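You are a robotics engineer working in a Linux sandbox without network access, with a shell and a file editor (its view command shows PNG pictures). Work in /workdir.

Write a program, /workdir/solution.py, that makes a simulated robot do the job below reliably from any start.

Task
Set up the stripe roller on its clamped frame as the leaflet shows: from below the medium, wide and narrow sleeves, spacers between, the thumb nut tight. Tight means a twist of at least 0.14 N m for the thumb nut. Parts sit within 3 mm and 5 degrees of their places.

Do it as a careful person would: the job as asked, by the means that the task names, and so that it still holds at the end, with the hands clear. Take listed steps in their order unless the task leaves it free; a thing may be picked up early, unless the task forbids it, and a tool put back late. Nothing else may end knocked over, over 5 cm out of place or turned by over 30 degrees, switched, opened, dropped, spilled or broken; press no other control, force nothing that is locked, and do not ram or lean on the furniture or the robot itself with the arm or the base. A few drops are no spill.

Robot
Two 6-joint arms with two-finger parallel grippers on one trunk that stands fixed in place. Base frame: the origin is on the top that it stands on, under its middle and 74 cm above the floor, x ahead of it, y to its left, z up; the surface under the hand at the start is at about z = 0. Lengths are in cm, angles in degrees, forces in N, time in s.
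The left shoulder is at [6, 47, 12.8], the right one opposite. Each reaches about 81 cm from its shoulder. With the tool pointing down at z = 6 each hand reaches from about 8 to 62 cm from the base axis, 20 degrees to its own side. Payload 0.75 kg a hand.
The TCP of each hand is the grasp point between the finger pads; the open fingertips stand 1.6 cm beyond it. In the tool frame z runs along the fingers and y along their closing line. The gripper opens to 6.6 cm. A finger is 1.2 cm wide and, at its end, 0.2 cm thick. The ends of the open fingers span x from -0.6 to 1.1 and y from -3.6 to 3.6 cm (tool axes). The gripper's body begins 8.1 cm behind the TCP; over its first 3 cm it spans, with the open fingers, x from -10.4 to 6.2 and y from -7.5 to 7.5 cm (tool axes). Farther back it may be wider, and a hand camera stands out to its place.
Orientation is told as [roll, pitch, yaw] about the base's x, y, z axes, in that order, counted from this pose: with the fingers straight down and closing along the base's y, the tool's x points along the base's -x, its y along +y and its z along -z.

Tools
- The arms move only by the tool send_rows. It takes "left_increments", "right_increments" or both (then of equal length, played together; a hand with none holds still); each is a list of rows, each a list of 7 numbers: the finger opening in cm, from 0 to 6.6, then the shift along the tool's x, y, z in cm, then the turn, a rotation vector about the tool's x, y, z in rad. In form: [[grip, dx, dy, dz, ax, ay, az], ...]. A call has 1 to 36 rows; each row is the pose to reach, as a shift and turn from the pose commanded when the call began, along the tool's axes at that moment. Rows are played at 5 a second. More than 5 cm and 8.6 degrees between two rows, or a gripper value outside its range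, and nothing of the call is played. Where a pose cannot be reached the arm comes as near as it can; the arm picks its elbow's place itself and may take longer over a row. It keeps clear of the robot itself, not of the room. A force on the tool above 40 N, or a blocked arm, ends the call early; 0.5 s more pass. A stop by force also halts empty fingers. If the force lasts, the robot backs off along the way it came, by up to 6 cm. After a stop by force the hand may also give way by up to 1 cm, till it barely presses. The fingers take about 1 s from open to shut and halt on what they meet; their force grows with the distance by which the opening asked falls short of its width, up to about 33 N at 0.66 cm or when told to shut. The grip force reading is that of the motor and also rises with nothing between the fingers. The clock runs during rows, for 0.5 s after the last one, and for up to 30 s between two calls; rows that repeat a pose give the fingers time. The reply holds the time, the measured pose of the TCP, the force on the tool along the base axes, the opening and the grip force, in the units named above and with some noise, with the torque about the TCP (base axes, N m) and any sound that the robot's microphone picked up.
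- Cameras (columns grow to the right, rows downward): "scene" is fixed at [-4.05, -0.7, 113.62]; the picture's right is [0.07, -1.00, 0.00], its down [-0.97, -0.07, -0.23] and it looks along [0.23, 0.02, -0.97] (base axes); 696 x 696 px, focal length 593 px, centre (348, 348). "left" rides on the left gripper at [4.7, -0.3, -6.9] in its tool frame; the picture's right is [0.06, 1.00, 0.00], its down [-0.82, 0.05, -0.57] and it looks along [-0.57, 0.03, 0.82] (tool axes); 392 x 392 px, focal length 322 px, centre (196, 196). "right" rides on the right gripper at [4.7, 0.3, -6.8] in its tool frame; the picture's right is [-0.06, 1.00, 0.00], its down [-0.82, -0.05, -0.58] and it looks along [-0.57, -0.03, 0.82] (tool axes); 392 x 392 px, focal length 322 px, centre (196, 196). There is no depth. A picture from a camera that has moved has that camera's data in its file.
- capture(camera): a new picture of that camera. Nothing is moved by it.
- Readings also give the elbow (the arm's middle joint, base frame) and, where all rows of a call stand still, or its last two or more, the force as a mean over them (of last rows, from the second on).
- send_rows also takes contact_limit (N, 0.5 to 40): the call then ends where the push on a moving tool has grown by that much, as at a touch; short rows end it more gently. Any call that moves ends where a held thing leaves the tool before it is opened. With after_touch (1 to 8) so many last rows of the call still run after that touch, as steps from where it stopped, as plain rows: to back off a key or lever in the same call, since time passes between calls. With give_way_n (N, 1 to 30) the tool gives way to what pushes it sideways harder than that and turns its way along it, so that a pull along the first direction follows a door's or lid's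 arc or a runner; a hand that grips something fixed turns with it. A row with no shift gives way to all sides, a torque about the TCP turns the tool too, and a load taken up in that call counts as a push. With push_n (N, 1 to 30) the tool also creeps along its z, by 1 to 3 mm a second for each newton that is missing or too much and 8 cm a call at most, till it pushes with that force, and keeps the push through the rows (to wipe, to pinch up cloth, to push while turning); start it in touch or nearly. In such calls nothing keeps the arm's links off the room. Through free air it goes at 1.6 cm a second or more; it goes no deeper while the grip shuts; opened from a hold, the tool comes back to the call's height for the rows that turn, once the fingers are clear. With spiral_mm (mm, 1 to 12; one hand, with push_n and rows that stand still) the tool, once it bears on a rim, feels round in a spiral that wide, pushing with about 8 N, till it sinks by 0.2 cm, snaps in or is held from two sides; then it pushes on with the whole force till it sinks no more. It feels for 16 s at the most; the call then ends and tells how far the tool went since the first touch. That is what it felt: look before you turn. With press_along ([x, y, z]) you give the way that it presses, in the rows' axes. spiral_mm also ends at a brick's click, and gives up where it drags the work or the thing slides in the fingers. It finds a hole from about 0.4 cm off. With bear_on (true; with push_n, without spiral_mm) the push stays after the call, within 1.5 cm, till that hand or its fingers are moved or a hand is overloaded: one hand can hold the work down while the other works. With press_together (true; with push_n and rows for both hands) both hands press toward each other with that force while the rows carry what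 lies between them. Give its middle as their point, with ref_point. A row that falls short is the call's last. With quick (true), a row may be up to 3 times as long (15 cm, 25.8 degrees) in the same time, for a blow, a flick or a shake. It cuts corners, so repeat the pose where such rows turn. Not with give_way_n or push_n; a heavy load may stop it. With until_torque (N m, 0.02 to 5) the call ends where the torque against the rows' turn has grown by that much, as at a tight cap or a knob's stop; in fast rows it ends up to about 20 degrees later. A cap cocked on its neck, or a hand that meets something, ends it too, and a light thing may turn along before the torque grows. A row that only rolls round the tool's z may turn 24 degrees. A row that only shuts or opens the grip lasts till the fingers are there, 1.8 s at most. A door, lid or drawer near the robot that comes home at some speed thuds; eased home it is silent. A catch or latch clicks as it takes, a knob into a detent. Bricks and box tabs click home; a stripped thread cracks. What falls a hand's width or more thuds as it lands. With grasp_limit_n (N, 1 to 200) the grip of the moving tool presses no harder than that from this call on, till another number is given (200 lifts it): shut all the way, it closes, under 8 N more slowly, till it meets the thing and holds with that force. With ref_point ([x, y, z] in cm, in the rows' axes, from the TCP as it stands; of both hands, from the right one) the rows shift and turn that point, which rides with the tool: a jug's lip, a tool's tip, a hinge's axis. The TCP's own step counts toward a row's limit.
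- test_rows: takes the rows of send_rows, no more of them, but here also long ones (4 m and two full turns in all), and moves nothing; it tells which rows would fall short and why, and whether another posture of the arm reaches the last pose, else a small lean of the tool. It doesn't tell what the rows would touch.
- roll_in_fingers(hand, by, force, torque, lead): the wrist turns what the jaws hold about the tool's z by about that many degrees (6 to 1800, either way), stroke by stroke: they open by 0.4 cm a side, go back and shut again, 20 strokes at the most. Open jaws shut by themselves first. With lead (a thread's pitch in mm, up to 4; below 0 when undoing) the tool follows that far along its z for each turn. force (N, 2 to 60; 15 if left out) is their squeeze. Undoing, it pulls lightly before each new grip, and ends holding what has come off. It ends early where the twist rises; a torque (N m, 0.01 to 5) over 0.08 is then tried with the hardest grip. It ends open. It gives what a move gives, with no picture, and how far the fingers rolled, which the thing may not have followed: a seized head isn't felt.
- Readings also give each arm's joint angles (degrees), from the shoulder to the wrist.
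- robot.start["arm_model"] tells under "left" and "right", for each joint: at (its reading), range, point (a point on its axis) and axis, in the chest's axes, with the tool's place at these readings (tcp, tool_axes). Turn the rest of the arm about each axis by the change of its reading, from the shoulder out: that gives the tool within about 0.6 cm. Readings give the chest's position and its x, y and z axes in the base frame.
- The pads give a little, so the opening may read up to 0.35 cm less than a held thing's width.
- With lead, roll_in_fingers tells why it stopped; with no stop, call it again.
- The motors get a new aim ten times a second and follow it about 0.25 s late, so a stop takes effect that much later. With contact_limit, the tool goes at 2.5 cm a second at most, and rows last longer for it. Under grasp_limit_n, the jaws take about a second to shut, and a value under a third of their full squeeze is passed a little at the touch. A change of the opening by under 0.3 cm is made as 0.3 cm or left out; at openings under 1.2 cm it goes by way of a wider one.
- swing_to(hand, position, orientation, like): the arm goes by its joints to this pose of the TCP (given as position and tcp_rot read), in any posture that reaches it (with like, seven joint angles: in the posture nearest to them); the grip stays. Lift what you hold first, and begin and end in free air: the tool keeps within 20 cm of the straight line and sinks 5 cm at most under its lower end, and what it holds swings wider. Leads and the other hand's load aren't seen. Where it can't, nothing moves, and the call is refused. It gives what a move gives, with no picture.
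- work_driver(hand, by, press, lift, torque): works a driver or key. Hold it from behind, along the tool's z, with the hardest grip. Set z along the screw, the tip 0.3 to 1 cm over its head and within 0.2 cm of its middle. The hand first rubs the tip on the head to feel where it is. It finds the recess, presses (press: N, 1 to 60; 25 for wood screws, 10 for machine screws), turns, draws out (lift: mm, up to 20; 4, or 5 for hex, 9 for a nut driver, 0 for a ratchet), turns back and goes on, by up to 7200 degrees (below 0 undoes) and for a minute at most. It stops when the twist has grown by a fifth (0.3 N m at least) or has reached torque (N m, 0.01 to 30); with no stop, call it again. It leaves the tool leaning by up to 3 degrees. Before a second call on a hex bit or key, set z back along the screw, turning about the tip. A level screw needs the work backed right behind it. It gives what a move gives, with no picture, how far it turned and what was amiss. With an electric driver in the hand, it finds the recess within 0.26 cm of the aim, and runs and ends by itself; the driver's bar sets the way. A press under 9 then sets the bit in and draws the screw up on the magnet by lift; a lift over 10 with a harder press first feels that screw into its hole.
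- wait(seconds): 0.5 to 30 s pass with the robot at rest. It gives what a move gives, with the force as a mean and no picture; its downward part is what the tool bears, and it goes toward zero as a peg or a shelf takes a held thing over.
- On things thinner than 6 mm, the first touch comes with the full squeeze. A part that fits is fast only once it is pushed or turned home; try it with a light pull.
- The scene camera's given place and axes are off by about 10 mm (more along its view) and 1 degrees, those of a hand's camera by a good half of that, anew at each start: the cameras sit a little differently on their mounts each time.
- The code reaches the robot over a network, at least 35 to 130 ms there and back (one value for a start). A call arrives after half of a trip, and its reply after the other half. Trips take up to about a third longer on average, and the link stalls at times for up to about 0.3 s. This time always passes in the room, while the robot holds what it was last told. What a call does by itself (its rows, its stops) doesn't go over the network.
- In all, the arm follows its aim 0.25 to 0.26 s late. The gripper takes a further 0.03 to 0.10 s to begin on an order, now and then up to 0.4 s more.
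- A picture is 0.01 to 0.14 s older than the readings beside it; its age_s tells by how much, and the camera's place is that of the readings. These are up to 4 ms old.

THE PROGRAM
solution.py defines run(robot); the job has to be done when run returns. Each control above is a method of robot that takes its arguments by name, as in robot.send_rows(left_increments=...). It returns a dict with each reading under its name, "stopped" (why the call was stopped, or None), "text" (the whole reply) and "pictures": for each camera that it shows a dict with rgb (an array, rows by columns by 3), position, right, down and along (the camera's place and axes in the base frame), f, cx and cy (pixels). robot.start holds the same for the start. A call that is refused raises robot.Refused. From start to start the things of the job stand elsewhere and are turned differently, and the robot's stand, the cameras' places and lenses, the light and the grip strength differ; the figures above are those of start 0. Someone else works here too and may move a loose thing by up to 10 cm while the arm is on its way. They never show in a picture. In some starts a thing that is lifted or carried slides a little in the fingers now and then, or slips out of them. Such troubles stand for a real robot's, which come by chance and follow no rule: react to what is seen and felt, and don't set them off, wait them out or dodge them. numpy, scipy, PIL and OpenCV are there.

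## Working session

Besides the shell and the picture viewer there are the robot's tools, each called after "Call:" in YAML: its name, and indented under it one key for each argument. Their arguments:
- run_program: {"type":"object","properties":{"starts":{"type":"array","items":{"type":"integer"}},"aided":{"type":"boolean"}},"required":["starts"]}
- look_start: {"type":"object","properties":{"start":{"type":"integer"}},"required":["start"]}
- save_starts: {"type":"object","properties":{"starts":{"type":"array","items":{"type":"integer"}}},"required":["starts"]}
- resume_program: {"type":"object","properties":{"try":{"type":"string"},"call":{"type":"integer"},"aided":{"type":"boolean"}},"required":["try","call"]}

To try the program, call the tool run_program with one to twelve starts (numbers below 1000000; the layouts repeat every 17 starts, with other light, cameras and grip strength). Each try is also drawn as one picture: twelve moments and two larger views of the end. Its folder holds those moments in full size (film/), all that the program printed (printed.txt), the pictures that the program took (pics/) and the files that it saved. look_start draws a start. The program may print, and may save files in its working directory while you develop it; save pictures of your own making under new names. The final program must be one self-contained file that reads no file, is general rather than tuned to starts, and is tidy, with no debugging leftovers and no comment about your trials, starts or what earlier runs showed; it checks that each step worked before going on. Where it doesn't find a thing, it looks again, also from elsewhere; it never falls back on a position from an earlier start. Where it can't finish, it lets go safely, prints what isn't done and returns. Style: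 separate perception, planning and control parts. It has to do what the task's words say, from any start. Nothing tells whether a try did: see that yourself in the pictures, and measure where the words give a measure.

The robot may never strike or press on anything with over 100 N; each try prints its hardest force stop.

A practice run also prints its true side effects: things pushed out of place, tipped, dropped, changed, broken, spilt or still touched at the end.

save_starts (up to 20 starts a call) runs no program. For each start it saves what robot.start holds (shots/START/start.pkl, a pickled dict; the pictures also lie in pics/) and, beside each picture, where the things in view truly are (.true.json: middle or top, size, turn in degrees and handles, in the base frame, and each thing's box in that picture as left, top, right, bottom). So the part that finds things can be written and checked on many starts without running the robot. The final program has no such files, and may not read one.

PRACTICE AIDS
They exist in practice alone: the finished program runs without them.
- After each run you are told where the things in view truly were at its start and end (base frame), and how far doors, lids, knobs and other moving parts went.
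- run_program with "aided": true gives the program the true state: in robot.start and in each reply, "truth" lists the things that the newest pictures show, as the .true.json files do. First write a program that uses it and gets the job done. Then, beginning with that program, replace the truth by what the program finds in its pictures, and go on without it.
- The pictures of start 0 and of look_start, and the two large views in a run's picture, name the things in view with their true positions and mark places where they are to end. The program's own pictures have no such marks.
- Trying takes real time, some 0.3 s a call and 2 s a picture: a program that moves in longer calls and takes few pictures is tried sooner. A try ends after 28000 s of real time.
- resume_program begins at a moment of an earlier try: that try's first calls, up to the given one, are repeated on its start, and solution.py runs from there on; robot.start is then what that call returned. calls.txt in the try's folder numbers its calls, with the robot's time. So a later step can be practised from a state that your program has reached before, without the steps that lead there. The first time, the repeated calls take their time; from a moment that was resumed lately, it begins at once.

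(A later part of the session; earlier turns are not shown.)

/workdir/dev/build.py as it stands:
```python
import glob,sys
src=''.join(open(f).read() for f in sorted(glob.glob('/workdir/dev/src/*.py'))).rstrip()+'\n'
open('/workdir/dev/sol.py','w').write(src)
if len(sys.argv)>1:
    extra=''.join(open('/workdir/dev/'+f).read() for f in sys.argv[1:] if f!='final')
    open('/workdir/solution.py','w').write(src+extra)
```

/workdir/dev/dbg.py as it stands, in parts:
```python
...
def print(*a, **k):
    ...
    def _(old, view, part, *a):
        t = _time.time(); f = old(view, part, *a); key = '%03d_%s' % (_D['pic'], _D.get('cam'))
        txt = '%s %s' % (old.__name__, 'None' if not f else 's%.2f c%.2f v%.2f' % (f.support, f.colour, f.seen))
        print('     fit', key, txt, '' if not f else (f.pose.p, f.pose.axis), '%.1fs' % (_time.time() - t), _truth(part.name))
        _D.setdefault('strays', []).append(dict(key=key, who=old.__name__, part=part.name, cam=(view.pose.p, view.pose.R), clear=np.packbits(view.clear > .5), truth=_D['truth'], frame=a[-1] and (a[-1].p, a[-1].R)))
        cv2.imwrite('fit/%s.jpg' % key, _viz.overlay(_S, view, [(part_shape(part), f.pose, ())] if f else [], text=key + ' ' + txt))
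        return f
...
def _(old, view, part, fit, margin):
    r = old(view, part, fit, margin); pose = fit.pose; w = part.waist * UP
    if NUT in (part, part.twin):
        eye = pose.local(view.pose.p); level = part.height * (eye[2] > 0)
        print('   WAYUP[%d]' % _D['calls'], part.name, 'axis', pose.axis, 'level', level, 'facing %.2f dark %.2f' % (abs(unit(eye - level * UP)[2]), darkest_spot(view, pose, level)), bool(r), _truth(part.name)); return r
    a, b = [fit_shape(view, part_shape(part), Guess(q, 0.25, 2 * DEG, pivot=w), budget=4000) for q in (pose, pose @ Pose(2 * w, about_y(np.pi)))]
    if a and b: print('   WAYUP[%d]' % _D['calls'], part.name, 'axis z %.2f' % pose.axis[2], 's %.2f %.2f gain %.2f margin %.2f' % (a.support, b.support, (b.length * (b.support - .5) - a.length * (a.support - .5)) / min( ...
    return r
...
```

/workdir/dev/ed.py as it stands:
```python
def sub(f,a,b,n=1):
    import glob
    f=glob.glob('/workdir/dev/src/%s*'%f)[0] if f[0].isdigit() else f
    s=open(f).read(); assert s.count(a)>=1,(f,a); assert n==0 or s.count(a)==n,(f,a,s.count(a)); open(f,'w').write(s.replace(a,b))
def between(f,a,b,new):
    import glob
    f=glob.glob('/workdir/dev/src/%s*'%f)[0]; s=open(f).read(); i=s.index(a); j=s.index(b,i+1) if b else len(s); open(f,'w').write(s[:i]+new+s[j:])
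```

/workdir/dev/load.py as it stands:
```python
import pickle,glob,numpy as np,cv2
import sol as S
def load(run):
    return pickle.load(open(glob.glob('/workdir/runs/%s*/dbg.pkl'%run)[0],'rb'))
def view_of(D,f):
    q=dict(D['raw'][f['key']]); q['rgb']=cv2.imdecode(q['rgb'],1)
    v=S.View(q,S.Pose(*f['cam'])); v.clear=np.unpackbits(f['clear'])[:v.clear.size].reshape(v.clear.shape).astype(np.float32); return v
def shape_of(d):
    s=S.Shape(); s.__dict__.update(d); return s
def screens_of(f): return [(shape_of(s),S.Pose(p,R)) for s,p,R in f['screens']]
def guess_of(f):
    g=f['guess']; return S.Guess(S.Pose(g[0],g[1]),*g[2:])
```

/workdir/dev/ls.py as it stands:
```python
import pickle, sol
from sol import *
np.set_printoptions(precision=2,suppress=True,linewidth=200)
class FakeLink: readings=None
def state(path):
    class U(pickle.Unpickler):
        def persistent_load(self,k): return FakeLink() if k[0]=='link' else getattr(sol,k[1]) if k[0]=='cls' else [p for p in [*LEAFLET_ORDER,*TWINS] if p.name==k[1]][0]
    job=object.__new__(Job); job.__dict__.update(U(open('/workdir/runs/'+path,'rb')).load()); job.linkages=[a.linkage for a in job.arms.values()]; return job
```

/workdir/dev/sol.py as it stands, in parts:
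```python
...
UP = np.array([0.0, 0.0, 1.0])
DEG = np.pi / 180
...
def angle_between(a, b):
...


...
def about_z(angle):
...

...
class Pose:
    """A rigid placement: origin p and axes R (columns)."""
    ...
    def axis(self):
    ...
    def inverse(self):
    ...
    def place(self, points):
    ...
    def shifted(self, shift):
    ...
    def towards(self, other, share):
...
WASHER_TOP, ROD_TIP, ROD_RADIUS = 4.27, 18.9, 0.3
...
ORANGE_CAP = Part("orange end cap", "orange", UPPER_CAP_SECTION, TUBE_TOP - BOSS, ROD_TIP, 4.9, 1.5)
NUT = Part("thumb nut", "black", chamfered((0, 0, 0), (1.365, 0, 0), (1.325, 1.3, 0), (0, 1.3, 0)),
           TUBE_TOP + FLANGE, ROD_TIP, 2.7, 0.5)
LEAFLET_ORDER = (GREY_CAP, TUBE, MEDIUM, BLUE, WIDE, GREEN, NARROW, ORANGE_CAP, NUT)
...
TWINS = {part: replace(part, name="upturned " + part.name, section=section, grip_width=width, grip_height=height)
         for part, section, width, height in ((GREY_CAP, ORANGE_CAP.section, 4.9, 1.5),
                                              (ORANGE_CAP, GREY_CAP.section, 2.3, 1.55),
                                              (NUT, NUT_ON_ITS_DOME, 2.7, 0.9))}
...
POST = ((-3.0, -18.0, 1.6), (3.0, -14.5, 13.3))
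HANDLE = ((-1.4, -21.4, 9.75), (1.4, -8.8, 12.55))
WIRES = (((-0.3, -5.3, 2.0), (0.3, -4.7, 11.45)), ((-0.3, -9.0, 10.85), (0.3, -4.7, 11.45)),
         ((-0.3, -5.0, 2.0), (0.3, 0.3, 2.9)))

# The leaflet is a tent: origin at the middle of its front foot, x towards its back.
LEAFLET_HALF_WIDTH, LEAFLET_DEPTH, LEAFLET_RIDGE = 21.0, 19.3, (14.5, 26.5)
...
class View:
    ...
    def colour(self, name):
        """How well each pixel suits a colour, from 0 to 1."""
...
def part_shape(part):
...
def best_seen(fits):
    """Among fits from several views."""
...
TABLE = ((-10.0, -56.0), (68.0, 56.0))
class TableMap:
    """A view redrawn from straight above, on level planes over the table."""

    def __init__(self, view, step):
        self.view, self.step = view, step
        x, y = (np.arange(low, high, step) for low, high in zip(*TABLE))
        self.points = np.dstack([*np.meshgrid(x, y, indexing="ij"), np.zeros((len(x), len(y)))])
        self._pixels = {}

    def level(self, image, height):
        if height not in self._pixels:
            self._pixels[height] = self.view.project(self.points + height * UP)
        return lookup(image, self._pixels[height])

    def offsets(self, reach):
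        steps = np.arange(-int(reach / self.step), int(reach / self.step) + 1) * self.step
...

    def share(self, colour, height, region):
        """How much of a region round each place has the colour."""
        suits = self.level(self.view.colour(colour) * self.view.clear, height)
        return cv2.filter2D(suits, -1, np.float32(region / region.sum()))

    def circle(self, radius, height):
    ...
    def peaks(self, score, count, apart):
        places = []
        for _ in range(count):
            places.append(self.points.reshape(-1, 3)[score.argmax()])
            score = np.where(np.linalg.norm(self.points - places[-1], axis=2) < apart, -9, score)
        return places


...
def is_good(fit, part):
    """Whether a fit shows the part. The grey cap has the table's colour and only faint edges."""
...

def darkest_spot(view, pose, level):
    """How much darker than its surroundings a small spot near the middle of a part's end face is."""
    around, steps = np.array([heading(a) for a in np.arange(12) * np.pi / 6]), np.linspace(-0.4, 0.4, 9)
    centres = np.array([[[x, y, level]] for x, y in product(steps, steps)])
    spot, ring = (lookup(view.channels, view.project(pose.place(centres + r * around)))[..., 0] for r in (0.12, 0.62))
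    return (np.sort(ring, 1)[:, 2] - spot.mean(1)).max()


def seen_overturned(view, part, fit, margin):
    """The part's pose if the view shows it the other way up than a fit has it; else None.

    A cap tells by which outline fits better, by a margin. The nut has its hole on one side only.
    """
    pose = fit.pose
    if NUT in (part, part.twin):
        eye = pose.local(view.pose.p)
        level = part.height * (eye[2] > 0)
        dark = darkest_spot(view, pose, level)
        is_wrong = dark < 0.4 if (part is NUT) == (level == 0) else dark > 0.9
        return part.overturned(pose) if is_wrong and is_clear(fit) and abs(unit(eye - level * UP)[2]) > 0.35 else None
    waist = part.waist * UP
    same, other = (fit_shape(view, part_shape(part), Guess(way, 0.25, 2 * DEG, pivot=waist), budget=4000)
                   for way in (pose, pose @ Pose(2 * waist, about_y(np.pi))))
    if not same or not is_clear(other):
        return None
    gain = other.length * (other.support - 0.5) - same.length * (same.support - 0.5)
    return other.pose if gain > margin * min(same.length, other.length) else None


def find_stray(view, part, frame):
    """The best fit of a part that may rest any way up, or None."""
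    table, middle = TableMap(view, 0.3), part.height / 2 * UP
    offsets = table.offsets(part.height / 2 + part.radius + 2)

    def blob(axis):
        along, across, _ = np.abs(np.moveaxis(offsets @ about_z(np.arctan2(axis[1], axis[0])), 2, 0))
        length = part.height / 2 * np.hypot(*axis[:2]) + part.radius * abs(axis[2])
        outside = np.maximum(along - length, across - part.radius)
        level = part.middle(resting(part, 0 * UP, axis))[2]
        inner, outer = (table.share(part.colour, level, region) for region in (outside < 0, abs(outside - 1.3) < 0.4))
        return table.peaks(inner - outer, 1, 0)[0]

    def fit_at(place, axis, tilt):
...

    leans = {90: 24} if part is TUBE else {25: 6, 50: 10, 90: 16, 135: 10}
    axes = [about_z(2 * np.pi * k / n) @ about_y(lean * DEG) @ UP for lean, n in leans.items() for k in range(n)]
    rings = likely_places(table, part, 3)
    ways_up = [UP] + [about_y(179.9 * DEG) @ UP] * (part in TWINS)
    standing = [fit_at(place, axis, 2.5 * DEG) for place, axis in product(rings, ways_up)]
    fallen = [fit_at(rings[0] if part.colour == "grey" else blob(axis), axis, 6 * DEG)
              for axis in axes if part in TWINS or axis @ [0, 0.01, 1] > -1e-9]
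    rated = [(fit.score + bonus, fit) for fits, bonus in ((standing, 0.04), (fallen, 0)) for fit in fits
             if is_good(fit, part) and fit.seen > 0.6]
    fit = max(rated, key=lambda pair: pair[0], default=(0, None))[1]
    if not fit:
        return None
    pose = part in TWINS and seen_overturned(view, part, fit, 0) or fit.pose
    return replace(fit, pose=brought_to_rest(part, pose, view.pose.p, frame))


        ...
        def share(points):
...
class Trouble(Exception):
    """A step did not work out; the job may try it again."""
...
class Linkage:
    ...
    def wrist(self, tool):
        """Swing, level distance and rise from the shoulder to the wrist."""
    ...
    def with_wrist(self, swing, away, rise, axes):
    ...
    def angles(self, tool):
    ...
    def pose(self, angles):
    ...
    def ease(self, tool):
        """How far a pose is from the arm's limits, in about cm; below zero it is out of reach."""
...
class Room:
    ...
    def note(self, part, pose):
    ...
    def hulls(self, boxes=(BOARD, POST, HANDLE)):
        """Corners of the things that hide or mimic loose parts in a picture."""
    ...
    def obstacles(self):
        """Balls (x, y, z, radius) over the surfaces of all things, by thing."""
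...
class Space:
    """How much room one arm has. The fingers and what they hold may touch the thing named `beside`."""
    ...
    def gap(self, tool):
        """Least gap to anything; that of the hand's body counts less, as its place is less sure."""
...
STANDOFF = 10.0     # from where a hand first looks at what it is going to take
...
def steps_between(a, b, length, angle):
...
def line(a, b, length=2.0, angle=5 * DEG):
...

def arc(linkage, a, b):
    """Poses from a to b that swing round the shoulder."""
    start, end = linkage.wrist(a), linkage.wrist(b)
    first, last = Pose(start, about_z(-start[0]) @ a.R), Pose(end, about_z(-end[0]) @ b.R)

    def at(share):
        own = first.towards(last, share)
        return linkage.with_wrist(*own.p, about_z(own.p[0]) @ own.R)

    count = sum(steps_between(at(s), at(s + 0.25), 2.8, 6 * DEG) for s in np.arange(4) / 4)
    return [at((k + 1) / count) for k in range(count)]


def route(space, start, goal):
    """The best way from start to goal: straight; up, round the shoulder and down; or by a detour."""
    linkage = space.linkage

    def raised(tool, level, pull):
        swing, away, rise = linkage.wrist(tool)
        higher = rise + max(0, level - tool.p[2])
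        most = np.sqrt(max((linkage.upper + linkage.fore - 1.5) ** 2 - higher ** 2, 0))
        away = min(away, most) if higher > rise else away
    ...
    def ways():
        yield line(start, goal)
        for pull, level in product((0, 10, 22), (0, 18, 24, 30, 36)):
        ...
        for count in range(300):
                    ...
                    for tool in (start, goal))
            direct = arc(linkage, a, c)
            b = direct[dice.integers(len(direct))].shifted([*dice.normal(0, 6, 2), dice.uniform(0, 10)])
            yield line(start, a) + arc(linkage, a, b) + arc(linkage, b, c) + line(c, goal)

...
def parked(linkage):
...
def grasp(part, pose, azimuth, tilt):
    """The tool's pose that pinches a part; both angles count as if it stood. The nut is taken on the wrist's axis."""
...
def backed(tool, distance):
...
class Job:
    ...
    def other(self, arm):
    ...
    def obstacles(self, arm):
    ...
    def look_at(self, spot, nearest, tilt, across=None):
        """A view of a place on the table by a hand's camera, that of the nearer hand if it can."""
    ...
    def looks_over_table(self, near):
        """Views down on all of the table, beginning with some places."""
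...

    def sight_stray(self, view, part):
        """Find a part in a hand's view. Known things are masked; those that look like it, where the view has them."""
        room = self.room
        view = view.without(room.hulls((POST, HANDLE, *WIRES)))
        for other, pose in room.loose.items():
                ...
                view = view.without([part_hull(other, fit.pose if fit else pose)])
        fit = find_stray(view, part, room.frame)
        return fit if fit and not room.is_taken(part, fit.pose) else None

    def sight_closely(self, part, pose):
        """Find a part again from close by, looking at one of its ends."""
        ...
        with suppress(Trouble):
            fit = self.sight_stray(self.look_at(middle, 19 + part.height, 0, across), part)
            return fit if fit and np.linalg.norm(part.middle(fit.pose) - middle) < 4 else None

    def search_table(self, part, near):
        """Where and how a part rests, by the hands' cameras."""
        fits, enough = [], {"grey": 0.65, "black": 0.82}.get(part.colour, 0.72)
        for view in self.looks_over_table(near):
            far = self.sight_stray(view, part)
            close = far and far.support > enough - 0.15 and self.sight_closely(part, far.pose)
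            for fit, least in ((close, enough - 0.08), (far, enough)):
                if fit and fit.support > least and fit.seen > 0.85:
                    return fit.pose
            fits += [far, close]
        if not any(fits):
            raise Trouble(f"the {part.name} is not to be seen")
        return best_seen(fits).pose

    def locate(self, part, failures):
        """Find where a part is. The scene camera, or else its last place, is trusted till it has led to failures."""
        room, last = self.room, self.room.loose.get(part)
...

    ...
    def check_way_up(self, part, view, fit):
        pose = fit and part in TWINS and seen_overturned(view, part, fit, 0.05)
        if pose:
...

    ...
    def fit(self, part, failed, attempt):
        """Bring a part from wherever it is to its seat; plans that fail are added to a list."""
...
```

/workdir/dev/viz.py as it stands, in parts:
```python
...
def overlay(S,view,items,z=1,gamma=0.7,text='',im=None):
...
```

View /workdir/dev/s.png

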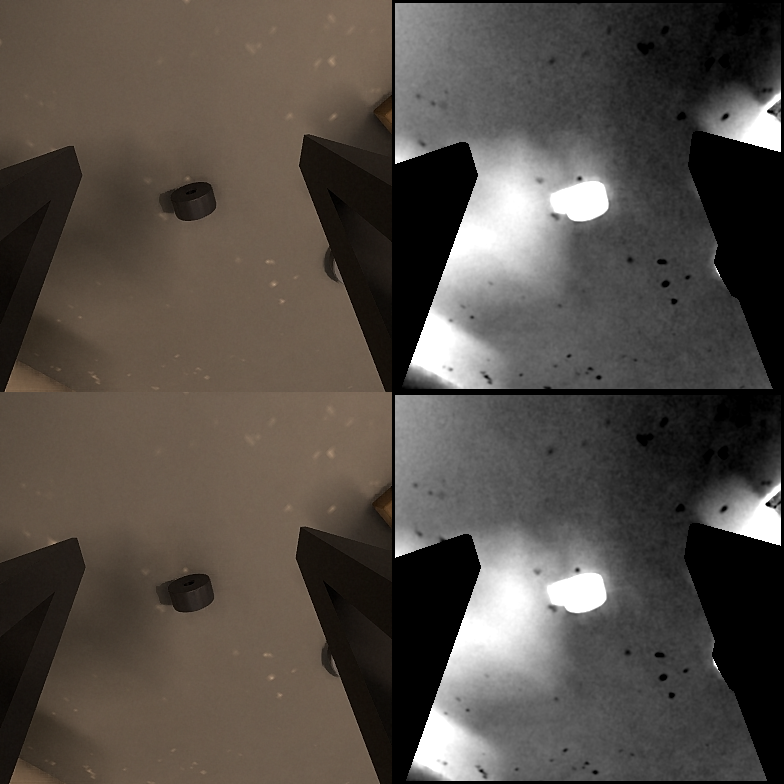

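```bash
cd /workdir/dev; ls ../runs/038_start6/state ../runs/038_start4/state; ./lg 038_start6 66 80 | grep -v "^ mv\|^ st"; cat > t22.py <<'E'
from ls import *
import pickle,glob
def diag(space,start,goal):
    L=space.linkage
    print('start gap %.2f ease %.2f z %.1f ang'%(space.gap(start),L.ease(start),start.p[2]),L.angles(start)/DEG)
    print('goal gap %.2f ease %.2f z %.1f ang'%(space.gap(goal),L.ease(goal),goal.p[2]),L.angles(goal)/DEG)
    for t in arc(L,start.shifted(10*UP),goal.shifted(10*UP))[::3]: print('   ',t.p,'gap %.2f ease %.2f'%(space.gap(t),L.ease(t)),L.angles(t)/DEG)
    try: print(len(route(space,start,goal)))
    except Trouble as e: print(e)
job=state('038_start4/state/175.pkl'); arm=job.arms['right']; L=arm.linkage; room=job.room
room.note(ORANGE_CAP.twin,Pose([5.9,-10.9,0]))
goal=backed(grasp(ORANGE_CAP.twin,room.loose[ORANGE_CAP.twin],40*DEG,-47*DEG),STANDOFF)
diag(Space(L,room.obstacles(),4.5),parked(L),goal)
E
python3 t22.py
```

```text
../runs/038_start4/state:
000.pkl
003.pkl
014.pkl
045.pkl
073.pkl
079.pkl
102.pkl
113.pkl
141.pkl
156.pkl
175.pkl
179.pkl
204.pkl
210.pkl
226.pkl

../runs/038_start6/state:
000.pkl
003.pkl
014.pkl
038.pkl
064.pkl
098.pkl
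121.pkl
127.pkl
149.pkl
180.pkl
201.pkl
206.pkl
228.pkl
243.pkl
269.pkl
 fit 067_left fit_with_care s0.86 c0.94 v1.00 d [ 0.65 0.46 -0.28] tilt [-0.47 -0.45] 0.1s
 learn left [-0.14 -0.16 0. 2.3 0.28 -0.97] left tilt [-0.37 -0.05] pos [36.16 -1.48 -0.2 ]
 fit 067_left find_on_rod None 0.1s [([11.8, -7.9, 1.4], 90)]
SEAT thumb nut None [([11.8, -7.9, 1.4], 90)]
 fit 069_right fit_with_care s0.82 c0.96 v0.71 d [-0.08 0.03 0.03] tilt [-0.38 -0.2 ] 0.4s
 learn right [ 0.05 0.12 -0.12 2.2 1.19 -1.76] left tilt [-0.23 -0.15] pos [34.95 -1.41 -0.09]
 fit 069_right find_on_rod None 0.2s [([11.8, -7.9, 1.4], 90)]
SEAT thumb nut None [([11.8, -7.9, 1.4], 90)]
== search_table call 69 sim 129 real 82
 WAYUP[72] thumb nut axis [-0.37 -0.93 -0.01] level 1.3 facing 0.41 dark 1.14 True [([11.8, -7.9, 1.4], 90)]
 fit 072_right find_stray s0.93 c1.00 v1.00 (array([11.24, -8.24, 1.36]), array([0.37, 0.93, 0.01])) 2.0s [([11.8, -7.9, 1.4], 90)]
 WAYUP[74] thumb nut axis [-0.75 -0.02 0.66] level 1.3 facing 0.69 dark 0.13 False [([11.8, -7.9, 1.4], 90)]
 fit 074_right find_stray s0.55 c1.00 v1.00 (array([11.49, -7.78, 1.02]), array([-0.75, -0.02, 0.66])) 2.4s [([11.8, -7.9, 1.4], 90)]
>search_table thumb nut (array([11.2, -8.2, 1.4]), array([0.37, 0.93, 0.01])) truth [([11.8, -7.9, 1.4], 90)]
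PLAN upturned thumb nut plan_relay ('right', 48, -88, 48, array([14., -8., 0.]), None)
== pick call 75 sim 147 real 185
 fit 078_right sight_part s0.87 c1.00 v1.00 d [-0.95 0.36 -0.12] tilt [-20.53 -53.49] 0.1s
 WAYUP[78] upturned thumb nut axis [-0.36 -0.93 0. ] level 1.6 facing 0.48 dark 1.71 False [([11.8, -7.9, 1.4], 90)]
start gap 8.01 ease 9.08 z 26.0 ang [ 0.   93.68 90.87  0.   72.81  0.  ]
goal gap 1.61 ease 1.28 z 9.2 ang [ 70.82  35.05  49.59  24.62 115.9   33.46]
    [ 40.97 -44.89  34.7 ] gap 9.75 ease 6.92 [ 3.22 88.02 67.68  0.38 93.31  1.45]
    [ 40.55 -38.39  31.05] gap 13.25 ease 6.11 [12.88 82.99 68.23  1.98 96.55  5.81]
    [ 38.81 -31.8   27.89] gap 13.02 ease 5.15 [ 22.53  77.26  67.32   4.23 100.39  10.22]
    [ 35.81 -25.38  25.23] gap 13.96 ease 4.02 [ 32.19  70.88  64.93   7.16 104.9   14.8 ]
    [ 31.58 -19.35  23.07] gap 16.73 ease 2.72 [ 41.85  63.91  60.96  10.82 110.13  19.8 ]
    [ 26.23 -13.89  21.37] gap 6.29 ease 1.21 [ 51.51  56.3   55.19  15.42 116.14  25.55]
    [19.86 -9.16 20.11] gap 4.81 ease -0.50 [ 61.16  47.85  47.18  21.36 123.01  32.71]
    [12.58 -5.3  19.21] gap 3.32 ease -2.48 [ 70.82  37.99  35.7   29.73 130.91  42.65]
there is no free way for the arm
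```

```bash
cd /workdir/dev; cat >> t22.py <<'E'
job=state('038_start6/state/064.pkl'); arm=job.arms['right']; L=arm.linkage; room=job.room
D=pickle.load(open('/workdir/runs/038_start6/dbg.pkl','rb')); m=[m for m in D['moves'] if m['call']==88][0]
start=L.pose(m['q1']+arm.offsets); room.loose.pop(NUT,None); room.loose.pop(NUT.twin,None)
goal=grasp(NUT.twin,Pose([14,-8,5]),48*DEG,48*DEG); grip=grasp(NUT.twin,Pose(),0,48*DEG).inverse()
diag(Space(L,room.obstacles(),2.7,(NUT.twin,grip)),start,goal)
E
python3 t22.py | tail -14
```

```text
there is no free way for the arm
start gap 3.49 ease 5.13 z 4.9 ang [102.59  72.06 123.21 -79.1   38.53 -89.6 ]
goal gap 5.45 ease 3.91 z 7.2 ang [ 95.42  76.83 123.99 -81.04  33.64 115.34]
    [10.26 -8.96 15.06] gap 5.51 ease 6.15 [ 102.33   86.13  115.49  -57.31   46.9  -124.71]
    [10.86 -8.86 15.53] gap 6.88 ease 5.93 [ 101.56   86.52  115.43  -58.3    46.83 -140.81]
    [11.37 -8.74 15.96] gap 7.42 ease 1.99 [ 100.79   86.91  115.37  -59.12   46.48 -157.03]
    [11.8  -8.6  16.35] gap 7.53 ease -2.11 [ 100.03   87.3   115.3   -59.67   45.91 -173.44]
    [12.15 -8.47 16.67] gap 7.76 ease -1.23 [ 99.26  87.68 115.23 -59.86  45.18 169.9 ]
    [12.43 -8.39 16.92] gap 8.12 ease 3.01 [ 98.49  88.06 115.15 -59.62  44.38 152.96]
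    [12.67 -8.35 17.09] gap 7.56 ease 4.88 [ 97.72  88.44 115.08 -58.94  43.59 135.68]
    [12.89 -8.39 17.19] gap 6.82 ease 4.68 [ 96.96  88.81 114.99 -57.8   42.91 118.09]
    [13.11 -8.51 17.23] gap 6.99 ease 4.48 [ 96.19  89.19 114.91 -56.28  42.44 100.2 ]
    [13.36 -8.71 17.22] gap 7.95 ease 4.27 [ 95.42  89.55 114.82 -54.48  42.25  82.11]
there is no free way for the arm
```

```bash
cd /workdir/dev; cat > e.py <<'E'
from ed import *
between('50','def arc(linkage, a, b):','def route(','''def curve(at):
    """Poses along a curve that is given as a function of the share of the way."""
    count = sum(steps_between(at(s), at(s + 0.25), 2.8, 6 * DEG) for s in np.arange(4) / 4)
    return [at((k + 1) / count) for k in range(count)]


def arc(linkage, a, b):
    """Poses from a to b that swing round the shoulder."""
    start, end = linkage.wrist(a), linkage.wrist(b)
    first, last = Pose(start, about_z(-start[0]) @ a.R), Pose(end, about_z(-end[0]) @ b.R)

    def at(share):
        own = first.towards(last, share)
        return linkage.with_wrist(*own.p, about_z(own.p[0]) @ own.R)

    return curve(at)


def by_joints(linkage, a, b):
    """Poses from a to b with each joint turning evenly, and so within its limits."""
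    first, last = linkage.angles(a), linkage.angles(b)
    return curve(lambda share: linkage.pose(first + share * (last - first)))


''')
sub('50','''            direct = arc(linkage, a, c)
''','''            swing = by_joints if count % 2 else arc
            direct = swing(linkage, a, c)
''')
sub('50','line(start, a) + arc(linkage, a, b) + arc(linkage, b, c) + line(c, goal)','line(start, a) + swing(linkage, a, b) + swing(linkage, b, c) + line(c, goal)')
sub('40','''    gain = other.length * (other.support - 0.5) - same.length * (same.support - 0.5)
''','''    chance = 0.26 * max(same.support, other.support)
    gain = other.length * (other.support - chance) - same.length * (same.support - chance)
''')
sub('70','seen_overturned(view, part, fit, 0.05)','seen_overturned(view, part, fit, 0.025)')
sub('40','''    """A view redrawn from straight above, on level planes over the table."""

    def __init__(self, view, step):
        self.view, self.step = view, step
        x, y = (np.arange(low, high, step) for low, high in zip(*TABLE))
        self.points = np.dstack([*np.meshgrid(x, y, indexing="ij"), np.zeros((len(x), len(y)))])
''','''    """A view redrawn from straight above, on level planes over the table. A search may be kept near a place."""

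    def __init__(self, view, step, near=None):
        self.view, self.step = view, step
        x, y = (np.arange(low, high, step) for low, high in zip(*TABLE))
        self.points = np.dstack([*np.meshgrid(x, y, indexing="ij"), np.zeros((len(x), len(y)))])
        self.malus = 0 if near is None else 9 * (np.linalg.norm((self.points - near)[..., :2], axis=2) > 3)
''')
sub('40','''        places = []
        for _ in range(count):
''','''        places, score = [], score - self.malus
        for _ in range(count):
''')
sub('40','''        suits = self.level(self.view.colour(colour) * self.view.clear, height)
        return cv2.filter2D(suits, -1, np.float32(region / region.sum()))
''','''        suits = self.level(np.where(self.view.clear, self.view.colour(colour), np.float32(hidden)), height)
        return cv2.filter2D(suits, -1, np.float32(region / region.sum()))
''')
sub('40','''    def share(self, colour, height, region):
        """How much of a region round each place has the colour."""''','''    def share(self, colour, height, region, hidden=0.0):
        """How much of a region round each place has the colour; masked pixels count as `hidden`."""''')
sub('40','''        inner, outer = (table.share(part.colour, level, region) for region in (outside < 0, abs(outside - 1.3) < 0.4))
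        return table.peaks(inner - outer, 1, 0)[0]
''','''        inner = table.share(part.colour, level, outside < 0)
        return table.peaks(inner - table.share(part.colour, level, abs(outside - 1.3) < 0.4, 0.6), 1, 0)[0]
''')
sub('40','''def find_stray(view, part, frame):
    """The best fit of a part that may rest any way up, or None."""
    table, middle = TableMap(view, 0.3), part.height / 2 * UP''','''def find_stray(view, part, frame, near=None):
    """The best fit of a part that may rest any way up, or None."""
    table, middle = TableMap(view, 0.3, near), part.height / 2 * UP''')
sub('70','def sight_stray(self, view, part):','def sight_stray(self, view, part, near=None):')
sub('70','fit = find_stray(view, part, room.frame)','fit = find_stray(view, part, room.frame, near)')
sub('70','''            fit = self.sight_stray(self.look_at(middle, 19 + part.height, 0, across), part)
            return fit if fit and np.linalg.norm(part.middle(fit.pose) - middle) < 4 else None
''','''            return self.sight_stray(self.look_at(middle, 19 + part.height, 0, across), part, middle)
''')
E
python3 e.py; sed -i 's/frame=a\[-1\] and (a\[-1\].p, a\[-1\].R))/frame=(lambda F: (F.p, F.R))(a[1] if old.__name__ == "find_on_rod" else a[0]), near=a[1] if old.__name__ == "find_stray" else None)/' dbg.py; grep -n "near=" dbg.py | cut -c1-80; python3 build.py; python3 t22.py | grep -v "^  "; python3 t21.py 2>&1 | head -12
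```

```text
71:        _D.setdefault('strays', []).append(dict(key=key, who=old.__name__, pa
start gap 8.01 ease 9.08 z 26.0 ang [ 0.   93.68 90.87  0.   72.81  0.  ]
goal gap 1.61 ease 1.28 z 9.2 ang [ 70.82  35.05  49.59  24.62 115.9   33.46]
31
start gap 3.49 ease 5.13 z 4.9 ang [102.59  72.06 123.21 -79.1   38.53 -89.6 ]
goal gap 5.45 ease 3.91 z 7.2 ang [ 95.42  76.83 123.99 -81.04  33.64 115.34]
46
[ WARN:0@3.836] global loadsave.cpp:1063 imwrite_ Unsupported depth image for selected encoder is fallbacked to CV_8U.
107_right upturned thumb nut [([41.3, -28.1, 1.4], 90)]
[ 41.77 -27.56   2.1 ] [-0.22 -0.67 -0.71] (array([ 42.11, -27.36,   2.21]), 0.8197497479536946, 0.9991691708564758, np.float64(1.0))
[ 41.6  -28.9    1.36] [0. 1. 0.] (array([ 41.34, -28.85,   1.47]), 0.9173580840402095, 0.9994354248046875, np.float64(1.0))
[ 41.6  -27.3    1.36] [-0. -1.  0.] (array([ 42.31, -27.19,   1.45]), 0.8853236387960817, 0.999086320400238, np.float64(1.0))
[ 42.06 -27.77   2.1 ] [-0.57 -0.42 -0.71] (array([ 42.12, -27.36,   2.21]), 0.8194445749860846, 1.0, np.float64(1.0))
118_right upturned thumb nut [([41.3, -28.1, 1.4], 90)]
[ 41.9  -28.6    1.36] [0. 1. 0.] (array([ 41.34, -28.87,   1.53]), 0.9200917728562967, 0.9991925954818726, np.float64(1.0))
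[ 41.77 -27.56   2.1 ] [-0.22 -0.67 -0.71] (array([ 42.14, -27.38,   2.27]), 0.8099333050361419, 0.9996795654296875, np.float64(1.0))
[ 41.9  -27.     1.36] [-0. -1.  0.] (array([ 42.32, -27.25,   1.54]), 0.8940161296254265, 0.9983603358268738, np.float64(1.0))
[ 42.06 -27.77   2.1 ] [-0.57 -0.42 -0.71] (array([ 42.14, -27.39,   2.27]), 0.8108012269719547, 0.9994913339614868, np.float64(1.0))
```

```bash
cd /workdir/dev; cat > e.py <<'E'
from ed import *
between('70','    def search_table(self, part, near):','    def locate(','''    def search_table(self, part, near):
        """Where and how a part rests, by the hands' cameras: two sightings that agree, or a very clear one."""
        fits, (fair, very_clear) = [], {"grey": (0.48, 0.72), "black": (0.67, 0.82)}.get(part.colour, (0.57, 0.72))
        for view in self.looks_over_table(near):
            far = self.sight_stray(view, part)
            close = far and far.support > fair and self.sight_closely(part, far.pose)
            fits += [fit for fit in (far, close) if fit]
            good = [fit for fit in fits[::-1] if fit.support > fair and fit.seen > 0.85]
            for fit in good:
                if fit.support > very_clear or any(agree(part, fit.pose, other.pose) for other in good if other is not fit):
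                    return fit.pose
        if not fits:
            raise Trouble(f"the {part.name} is not to be seen")
        return best_seen(fits).pose

''')
sub('40','''def darkest_spot(''','''def agree(part, a, b):
    """Whether two sightings have a part in the same place and, either way up, along the same line."""
    return np.linalg.norm(part.middle(a) - part.middle(b)) < 2 and abs(a.axis @ b.axis) > np.cos(15 * DEG)


def darkest_spot(''')
E
python3 e.py; python3 build.py; cat > t23.py <<'E'
from load import *
from sol import *
import sol,os,re
np.set_printoptions(precision=2,suppress=True,linewidth=200)
parts={p.name:p for p in [*LEAFLET_ORDER,*TWINS]}
for run in sorted(glob.glob('/workdir/runs/03[4-8]_*')):
    if not os.path.exists(run+'/dbg.pkl'): continue
    D=pickle.load(open(run+'/dbg.pkl','rb')); n=0
    for f in D['strays'] or []:
        if f['who']!='find_stray' or not f['truth']: continue
        T=f['truth']['things'] if isinstance(f['truth'],dict) else f['truth']; part=parts[f['part']]
        t=[t for t in T if all(w in t['name'] for w in part.name.split() if w!='upturned')]
        if not t: continue
        n+=1
        if n>9: break
        t=t[0]; r=find_stray(view_of(D,f),part,Pose(*f['frame']))
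        tilt=r and angle_between(r.pose.axis,UP)/DEG
        if r and part not in LEAFLET_ORDER: tilt=180-tilt
        ok=r and np.linalg.norm(part.middle(r.pose)-t['centre'])<2.5 and (abs(tilt-t['tilt'])<12 or part not in TWINS and abs(180-tilt-t['tilt'])<12)
        print(os.path.basename(run),f['key'],part.name[:14],t['centre'],t['tilt'],'|',r and '%s %.0f s%.2f v%.2f'%(part.middle(r.pose),tilt,r.support,r.seen),'' if ok else '<<<<',flush=True)
E
timeout 570 python3 t23.py > t23.txt; wc -l t23.txt; grep '<<<<' t23.txt
```

```text
92 t23.txt
034_start37 027_right grey end cap [27.5, 7.0, 1.1] 0 | [9.37 8.56 1.14] 175 s0.60 v1.00 <<<<
034_start37 038_right narrow sleeve [17.5, 23.3, 0.7] 0 | [15.68 21.91  1.8 ] 27 s0.45 v0.61 <<<<
034_start37 040_right narrow sleeve [17.5, 23.3, 0.7] 0 | [15.26 11.76  0.79] 2 s0.65 v0.68 <<<<
034_start37 446_left thumb nut [28.1, 13.9, 0.8] 0 | [7.   0.69 1.35] 92 s0.70 v1.00 <<<<
034_start37 460_left thumb nut [28.1, 13.9, 0.8] 0 | [-10.62 -27.27   1.42] 101 s0.66 v0.86 <<<<
035_start29 035_right grey end cap [60.1, -24.2, 1.4] 142 | [36.89  4.18  2.46] 89 s0.68 v1.00 <<<<
035_start29 049_left grey end cap [60.1, -24.2, 1.4] 142 | None <<<<
035_start29 051_left grey end cap [60.1, -24.2, 1.4] 142 | None <<<<
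035_start29 053_left grey end cap [60.1, -24.2, 1.4] 142 | None <<<<
035_start29 056_right grey end cap [60.1, -24.2, 1.4] 142 | [38.85 16.35  2.48] 88 s0.68 v0.60 <<<<
035_start29 058_right grey end cap [60.1, -24.2, 1.4] 142 | None <<<<
035_start29 061_left grey end cap [60.1, -24.2, 1.4] 142 | None <<<<
035_start29 063_left grey end cap [60.1, -24.2, 1.4] 142 | None <<<<
035_start29 065_left grey end cap [60.1, -24.2, 1.4] 142 | None <<<<
038_start4 107_right upturned thumb [41.3, -28.1, 1.4] 90 | [ 41.96 -27.81   1.5 ] 41 s0.82 v1.00 <<<<
```

```bash
cd /workdir/dev; cat > t24.py <<'E'
from load import *
from sol import *
import sol,viz,sys
parts={p.name:p for p in [*LEAFLET_ORDER,*TWINS]}; ims=[]
for a in sys.argv[1:]:
    r,n=a.split(':'); D=load('%s_start%s/../%s_start%s'%tuple(r.split('.')*2))
    for f in D['strays']:
        if f['key'][:3] in n.split(',') and f['who']=='find_stray':
            v=view_of(D,f); part=parts[f['part']]; fit=find_stray(v,part,Pose(*f['frame']))
            ims.append(viz.overlay(sol,v,[(part_shape(part),fit.pose,())] if fit else [],text=f['key']))
cv2.imwrite('s.png',np.hstack(ims))
E
python3 t24.py 034.37:027,446 035.29:035,056
```

```text
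(no output)
```

View /workdir/dev/s.png

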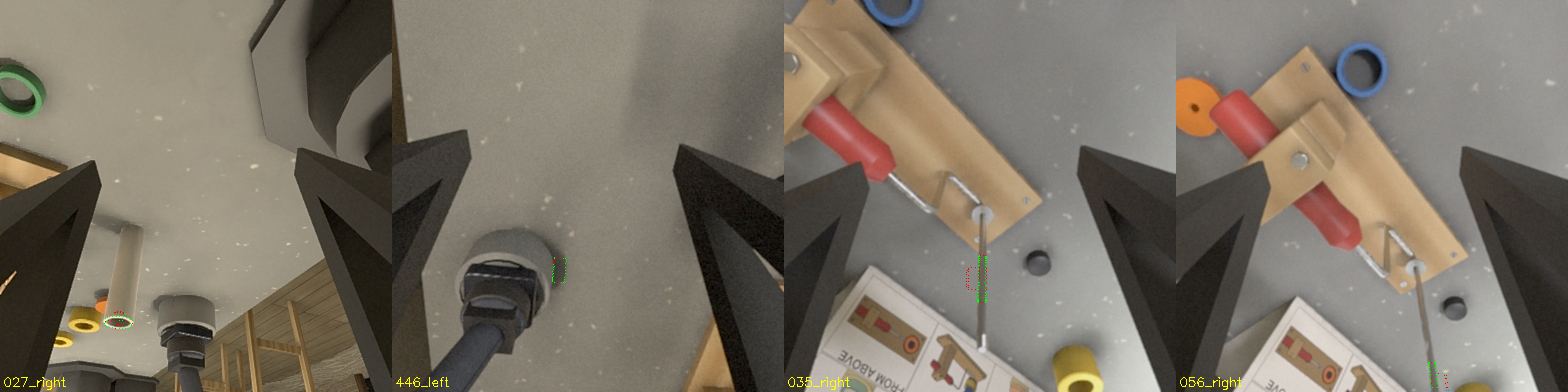

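```bash
cd /workdir/dev; cat > e.py <<'E'
from ed import *
sub('20','''         ((-0.3, -5.0, 2.0), (0.3, 0.3, 2.9)))
''','''         ((-0.3, -5.0, 2.0), (0.3, 0.3, 2.9)))
ROUND_THE_ROD = ((-0.8, -0.8, WASHER_TOP), (0.8, 0.8, ROD_TIP))
''')
sub('70','room.hulls((POST, HANDLE, *WIRES))','room.hulls((POST, HANDLE, *WIRES, ROUND_THE_ROD))')
between('40','    rated = [(fit.score + bonus, fit) for fits','    pose = part in TWINS and seen_overturned(view, part, fit, 0)','''    fits = [fit for fit in standing + fallen if is_good(fit, part) and fit.seen > 0.6]
    if not fits:
        return None
    fit = max(fits, key=lambda fit: fit.support + 0.4 * fit.colour + 0.04 * (abs(fit.pose.axis[2]) > 0.99))
''')
E
python3 e.py; python3 build.py; timeout 570 python3 t23.py > t23b.txt; wc -l t23b.txt; grep '<<<<' t23b.txt
```

```text
92 t23b.txt
034_start37 027_right grey end cap [27.5, 7.0, 1.1] 0 | [9.37 8.56 1.14] 175 s0.60 v1.00 <<<<
034_start37 038_right narrow sleeve [17.5, 23.3, 0.7] 0 | [15.68 21.91  1.8 ] 27 s0.45 v0.61 <<<<
034_start37 040_right narrow sleeve [17.5, 23.3, 0.7] 0 | [15.26 11.76  0.79] 2 s0.65 v0.68 <<<<
034_start37 446_left thumb nut [28.1, 13.9, 0.8] 0 | [7.   0.69 1.35] 92 s0.70 v1.00 <<<<
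034_start37 460_left thumb nut [28.1, 13.9, 0.8] 0 | [-10.62 -27.27   1.42] 101 s0.66 v0.86 <<<<
035_start29 035_right grey end cap [60.1, -24.2, 1.4] 142 | [36.89  4.18  2.46] 89 s0.68 v1.00 <<<<
035_start29 049_left grey end cap [60.1, -24.2, 1.4] 142 | None <<<<
035_start29 051_left grey end cap [60.1, -24.2, 1.4] 142 | None <<<<
035_start29 053_left grey end cap [60.1, -24.2, 1.4] 142 | None <<<<
035_start29 056_right grey end cap [60.1, -24.2, 1.4] 142 | [38.85 16.35  2.48] 88 s0.68 v0.60 <<<<
035_start29 058_right grey end cap [60.1, -24.2, 1.4] 142 | None <<<<
035_start29 061_left grey end cap [60.1, -24.2, 1.4] 142 | None <<<<
035_start29 063_left grey end cap [60.1, -24.2, 1.4] 142 | None <<<<
035_start29 065_left grey end cap [60.1, -24.2, 1.4] 142 | None <<<<
```

```bash
cd /workdir/dev; sed -i 's/a.support, b.support, (b.length \* (b.support - .5) - a.length \* (a.support - .5))/a.support, b.support, (b.length * (b.support - .26 * max(a.support, b.support)) - a.length * (a.support - .26 * max(a.support, b.support)))/' dbg.py; python3 build.py dbg.py
```

```text
(no output)
```

Call:
run_program:
  starts: [29,34,46]
  aided: true

```text
start 29: the program ran to its end; ended at 1010 s after 596 calls; force stops 0; side effects: none; picture: runs/039_start29/film.png
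truly, at the start (base frame, cm): grey end cap middle [24.7, 8.7, 1.1], turned 84.0 degrees; orange end cap middle [37.1, -26.2, 1.1], turned 109.0 degrees; core tube middle [47.3, -27.4, 6.0], turned -135.0 degrees; medium roller sleeve middle [15.4, 19.5, 1.3], turned 0.0 degrees; blue spacer middle [23.5, -19.7, 1.2], turned -31.0 degrees; wide roller sleeve middle [38.0, 23.9, 2.1], turned -67.0 degrees; green spacer middle [19.5, -36.0, 0.7], turned -104.0 degrees; narrow roller sleeve middle [22.8, 32.9, 0.7], turned -128.0 degrees; thumb nut middle [31.3, 8.0, 0.8], turned -101.0 degrees; leaflet middle [54.6, 16.7, 13.3], turned -88.0 degrees; right window middle [76.2, 55.3, 53.7], turned to 0.0 degrees (shut 0.0, open 40.0)
truly, at the end (base frame, cm): grey end cap middle [30.5, -2.0, 5.3], turned -134.0 degrees; orange end cap middle [30.5, -2.0, 17.0], turned 77.0 degrees; medium roller sleeve middle [30.5, -2.0, 6.3], turned 49.0 degrees; blue spacer middle [30.5, -2.0, 8.8], turned 36.0 degrees; wide roller sleeve middle [30.5, -2.1, 12.1], turned -127.0 degrees; green spacer middle [30.5, -2.1, 14.9], turned 62.0 degrees; narrow roller sleeve middle [30.5, -2.0, 16.3], turned -81.0 degrees; thumb nut middle [30.5, -2.0, 18.9], turned -170.0 degrees; red tester pot middle [22.5, 70.0, 1.5], turned -85.0 degrees; leaflet middle [54.6, 16.7, 13.3], turned -88.0 degrees
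truly, parts that move: right window turns from 0 (shut) to 40 (open) degrees: 0 at the start, 0 to 0 on the way, 0 at the end
[25]    SOUND[25] ['heard: thud']
[26] Trying again: the left arm was stopped: stopped in row 13 (left hand): the held thing left the tool; the commanded pose is now the measured one
[37] >search_table grey end cap (array([29.1,  9.6,  2.2]), array([-0.07,  0.12, -0.99])) truth [([28.2, 9.9, 1.1], 180)]
[64] >search_table upturned grey end cap (array([13.3, -4.8,  2.2]), array([ 0.01,  0.02, -1.  ])) truth [([13.5, -5.0, 1.1], 0)]
[305] Trying again: the green spacer is not where it was
[317]    SOUND[317] ['heard: thud']
[319] Trying again: the right arm was stopped: stopped in row 7 (right hand): the held thing left the tool; the commanded pose is now the measured one
[330] >search_table green spacer (array([ 22.9, -38.3,   0.1]), array([-0.03,  0.01,  1.  ])) truth [([23.0, -38.4, 0.7], 0)]
[594] Done: all parts are on the rod and the thumb nut is tight.
[596] END calls 596 real 732

start 34: the program ran to its end; ended at 893 s after 558 calls; force stops 0; side effects: none; picture: runs/039_start34/film.png
truly, at the start (base frame, cm): grey end cap middle [40.5, -6.0, 1.1], turned -124.0 degrees; orange end cap middle [39.2, -27.4, 1.1], turned -131.0 degrees; core tube middle [14.9, -20.5, 6.0], turned -80.0 degrees; medium roller sleeve middle [21.6, 13.6, 1.3], turned -121.0 degrees; blue spacer middle [22.4, -22.5, 1.2], turned 130.0 degrees; wide roller sleeve middle [33.5, 20.6, 2.1], turned 56.0 degrees; green spacer middle [19.4, -30.0, 0.7], turned -73.0 degrees; narrow roller sleeve middle [30.0, 32.1, 0.7], turned -69.0 degrees; thumb nut middle [35.5, 10.9, 0.8], turned 144.0 degrees; red tester pot middle [22.5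, 70.0, 1.5], turned -85.0 degrees; leaflet middle [51.8, 21.4, 13.3], turned -85.0 degrees
truly, at the end (base frame, cm): orange end cap middle [30.5, -2.0, 17.0], turned -139.0 degrees; medium roller sleeve middle [30.5, -2.1, 6.3], turned -94.0 degrees; blue spacer middle [30.5, -2.0, 8.8], turned -163.0 degrees; wide roller sleeve middle [30.5, -2.0, 12.1], turned 67.0 degrees; green spacer middle [30.5, -2.1, 14.9], turned -142.0 degrees; narrow roller sleeve middle [30.6, -2.1, 16.3], turned -87.0 degrees; thumb nut middle [30.5, -2.0, 18.9], turned 84.0 degrees; leaflet middle [51.8, 21.4, 13.3], turned -85.0 degrees; red tester pot middle [22.5, 70.0, 1.5], turned -85.0 degrees; blue tester pot middle [12.5, 71.0, 1.5], turned -110.0 degrees
truly, parts that move: right window turns from 0 (shut) to 40 (open) degrees: 0 at the start, 0 to 0 on the way, 0 at the end
[126] Trying again: the medium sleeve is not where it was
[318] Trying again: the left arm was stopped: stopped in row 8 (left hand): the held thing left the tool; the commanded pose is now the measured one
[329] >search_table narrow sleeve (array([30.4, 25.2,  0.1]), array([-0.02, -0.  ,  1.  ])) truth [([30.9, 25.8, 0.7], 0)]
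[470] Trying again: the right arm was stopped: stopped in row 3 (right hand): the held thing left the tool; the commanded pose is now the measured one
[477] >search_rod thumb nut (array([29.9, -2.2, 18.7]), array([0.01, 0.02, 1.  ])) truth [([30.5, -2.0, 19.4], 0)]
[556] Done: all parts are on the rod and the thumb nut is tight.
[558] END calls 558 real 663

start 46: the program ran to its end; ended at 855 s after 576 calls; force stops 0; side effects: none; picture: runs/039_start46/film.png
truly, at the start (base frame, cm): grey end cap middle [24.7, 8.7, 1.1], turned 84.0 degrees; orange end cap middle [37.1, -26.2, 1.1], turned 109.0 degrees; core tube middle [47.3, -27.4, 6.0], turned -135.0 degrees; medium roller sleeve middle [15.4, 19.5, 1.3], turned 0.0 degrees; blue spacer middle [23.5, -19.7, 1.2], turned -31.0 degrees; wide roller sleeve middle [38.0, 24.0, 2.1], turned -67.0 degrees; green spacer middle [19.5, -35.9, 0.7], turned -104.0 degrees; narrow roller sleeve middle [22.8, 32.9, 0.7], turned -128.0 degrees; thumb nut middle [31.3, 8.1, 0.8], turned -101.0 degrees; leaflet middle [54.6, 16.8, 13.3], turned -88.0 degrees; red tester pot middle [22.5, 70.0, 1.5], turned -85.0 degrees; right window middle [76.2, 55.3, 53.7], turned to 0.0 degrees (shut 0.0, open 40.0)
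truly, at the end (base frame, cm): orange end cap middle [30.5, -2.0, 17.0], turned 139.0 degrees; medium roller sleeve middle [30.5, -2.0, 6.3], turned -20.0 degrees; blue spacer middle [30.6, -2.0, 8.8], turned 37.0 degrees; wide roller sleeve middle [30.5, -2.0, 12.1], turned -125.0 degrees; green spacer middle [30.5, -2.0, 14.9], turned -149.0 degrees; narrow roller sleeve middle [30.5, -2.0, 16.3], turned -81.0 degrees; thumb nut middle [30.5, -2.0, 18.9], turned -142.0 degrees; red tester pot middle [22.5, 70.0, 1.5], turned -85.0 degrees; leaflet middle [54.6, 16.8, 13.3], turned -88.0 degrees; blue tester pot middle [12.5, 71.0, 1.5], turned -110.0 degrees
truly, parts that move: right window turns from 0 (shut) to 40 (open) degrees: 0 at the start, 0 to 0 on the way, 0 at the end
[128] Trying again: what was taken for the medium sleeve is the narrow sleeve
[293] Trying again: the green spacer does not sit in the fingers as it should
[574] Done: all parts are on the rod and the thumb nut is tight.
[576] END calls 576 real 668
```

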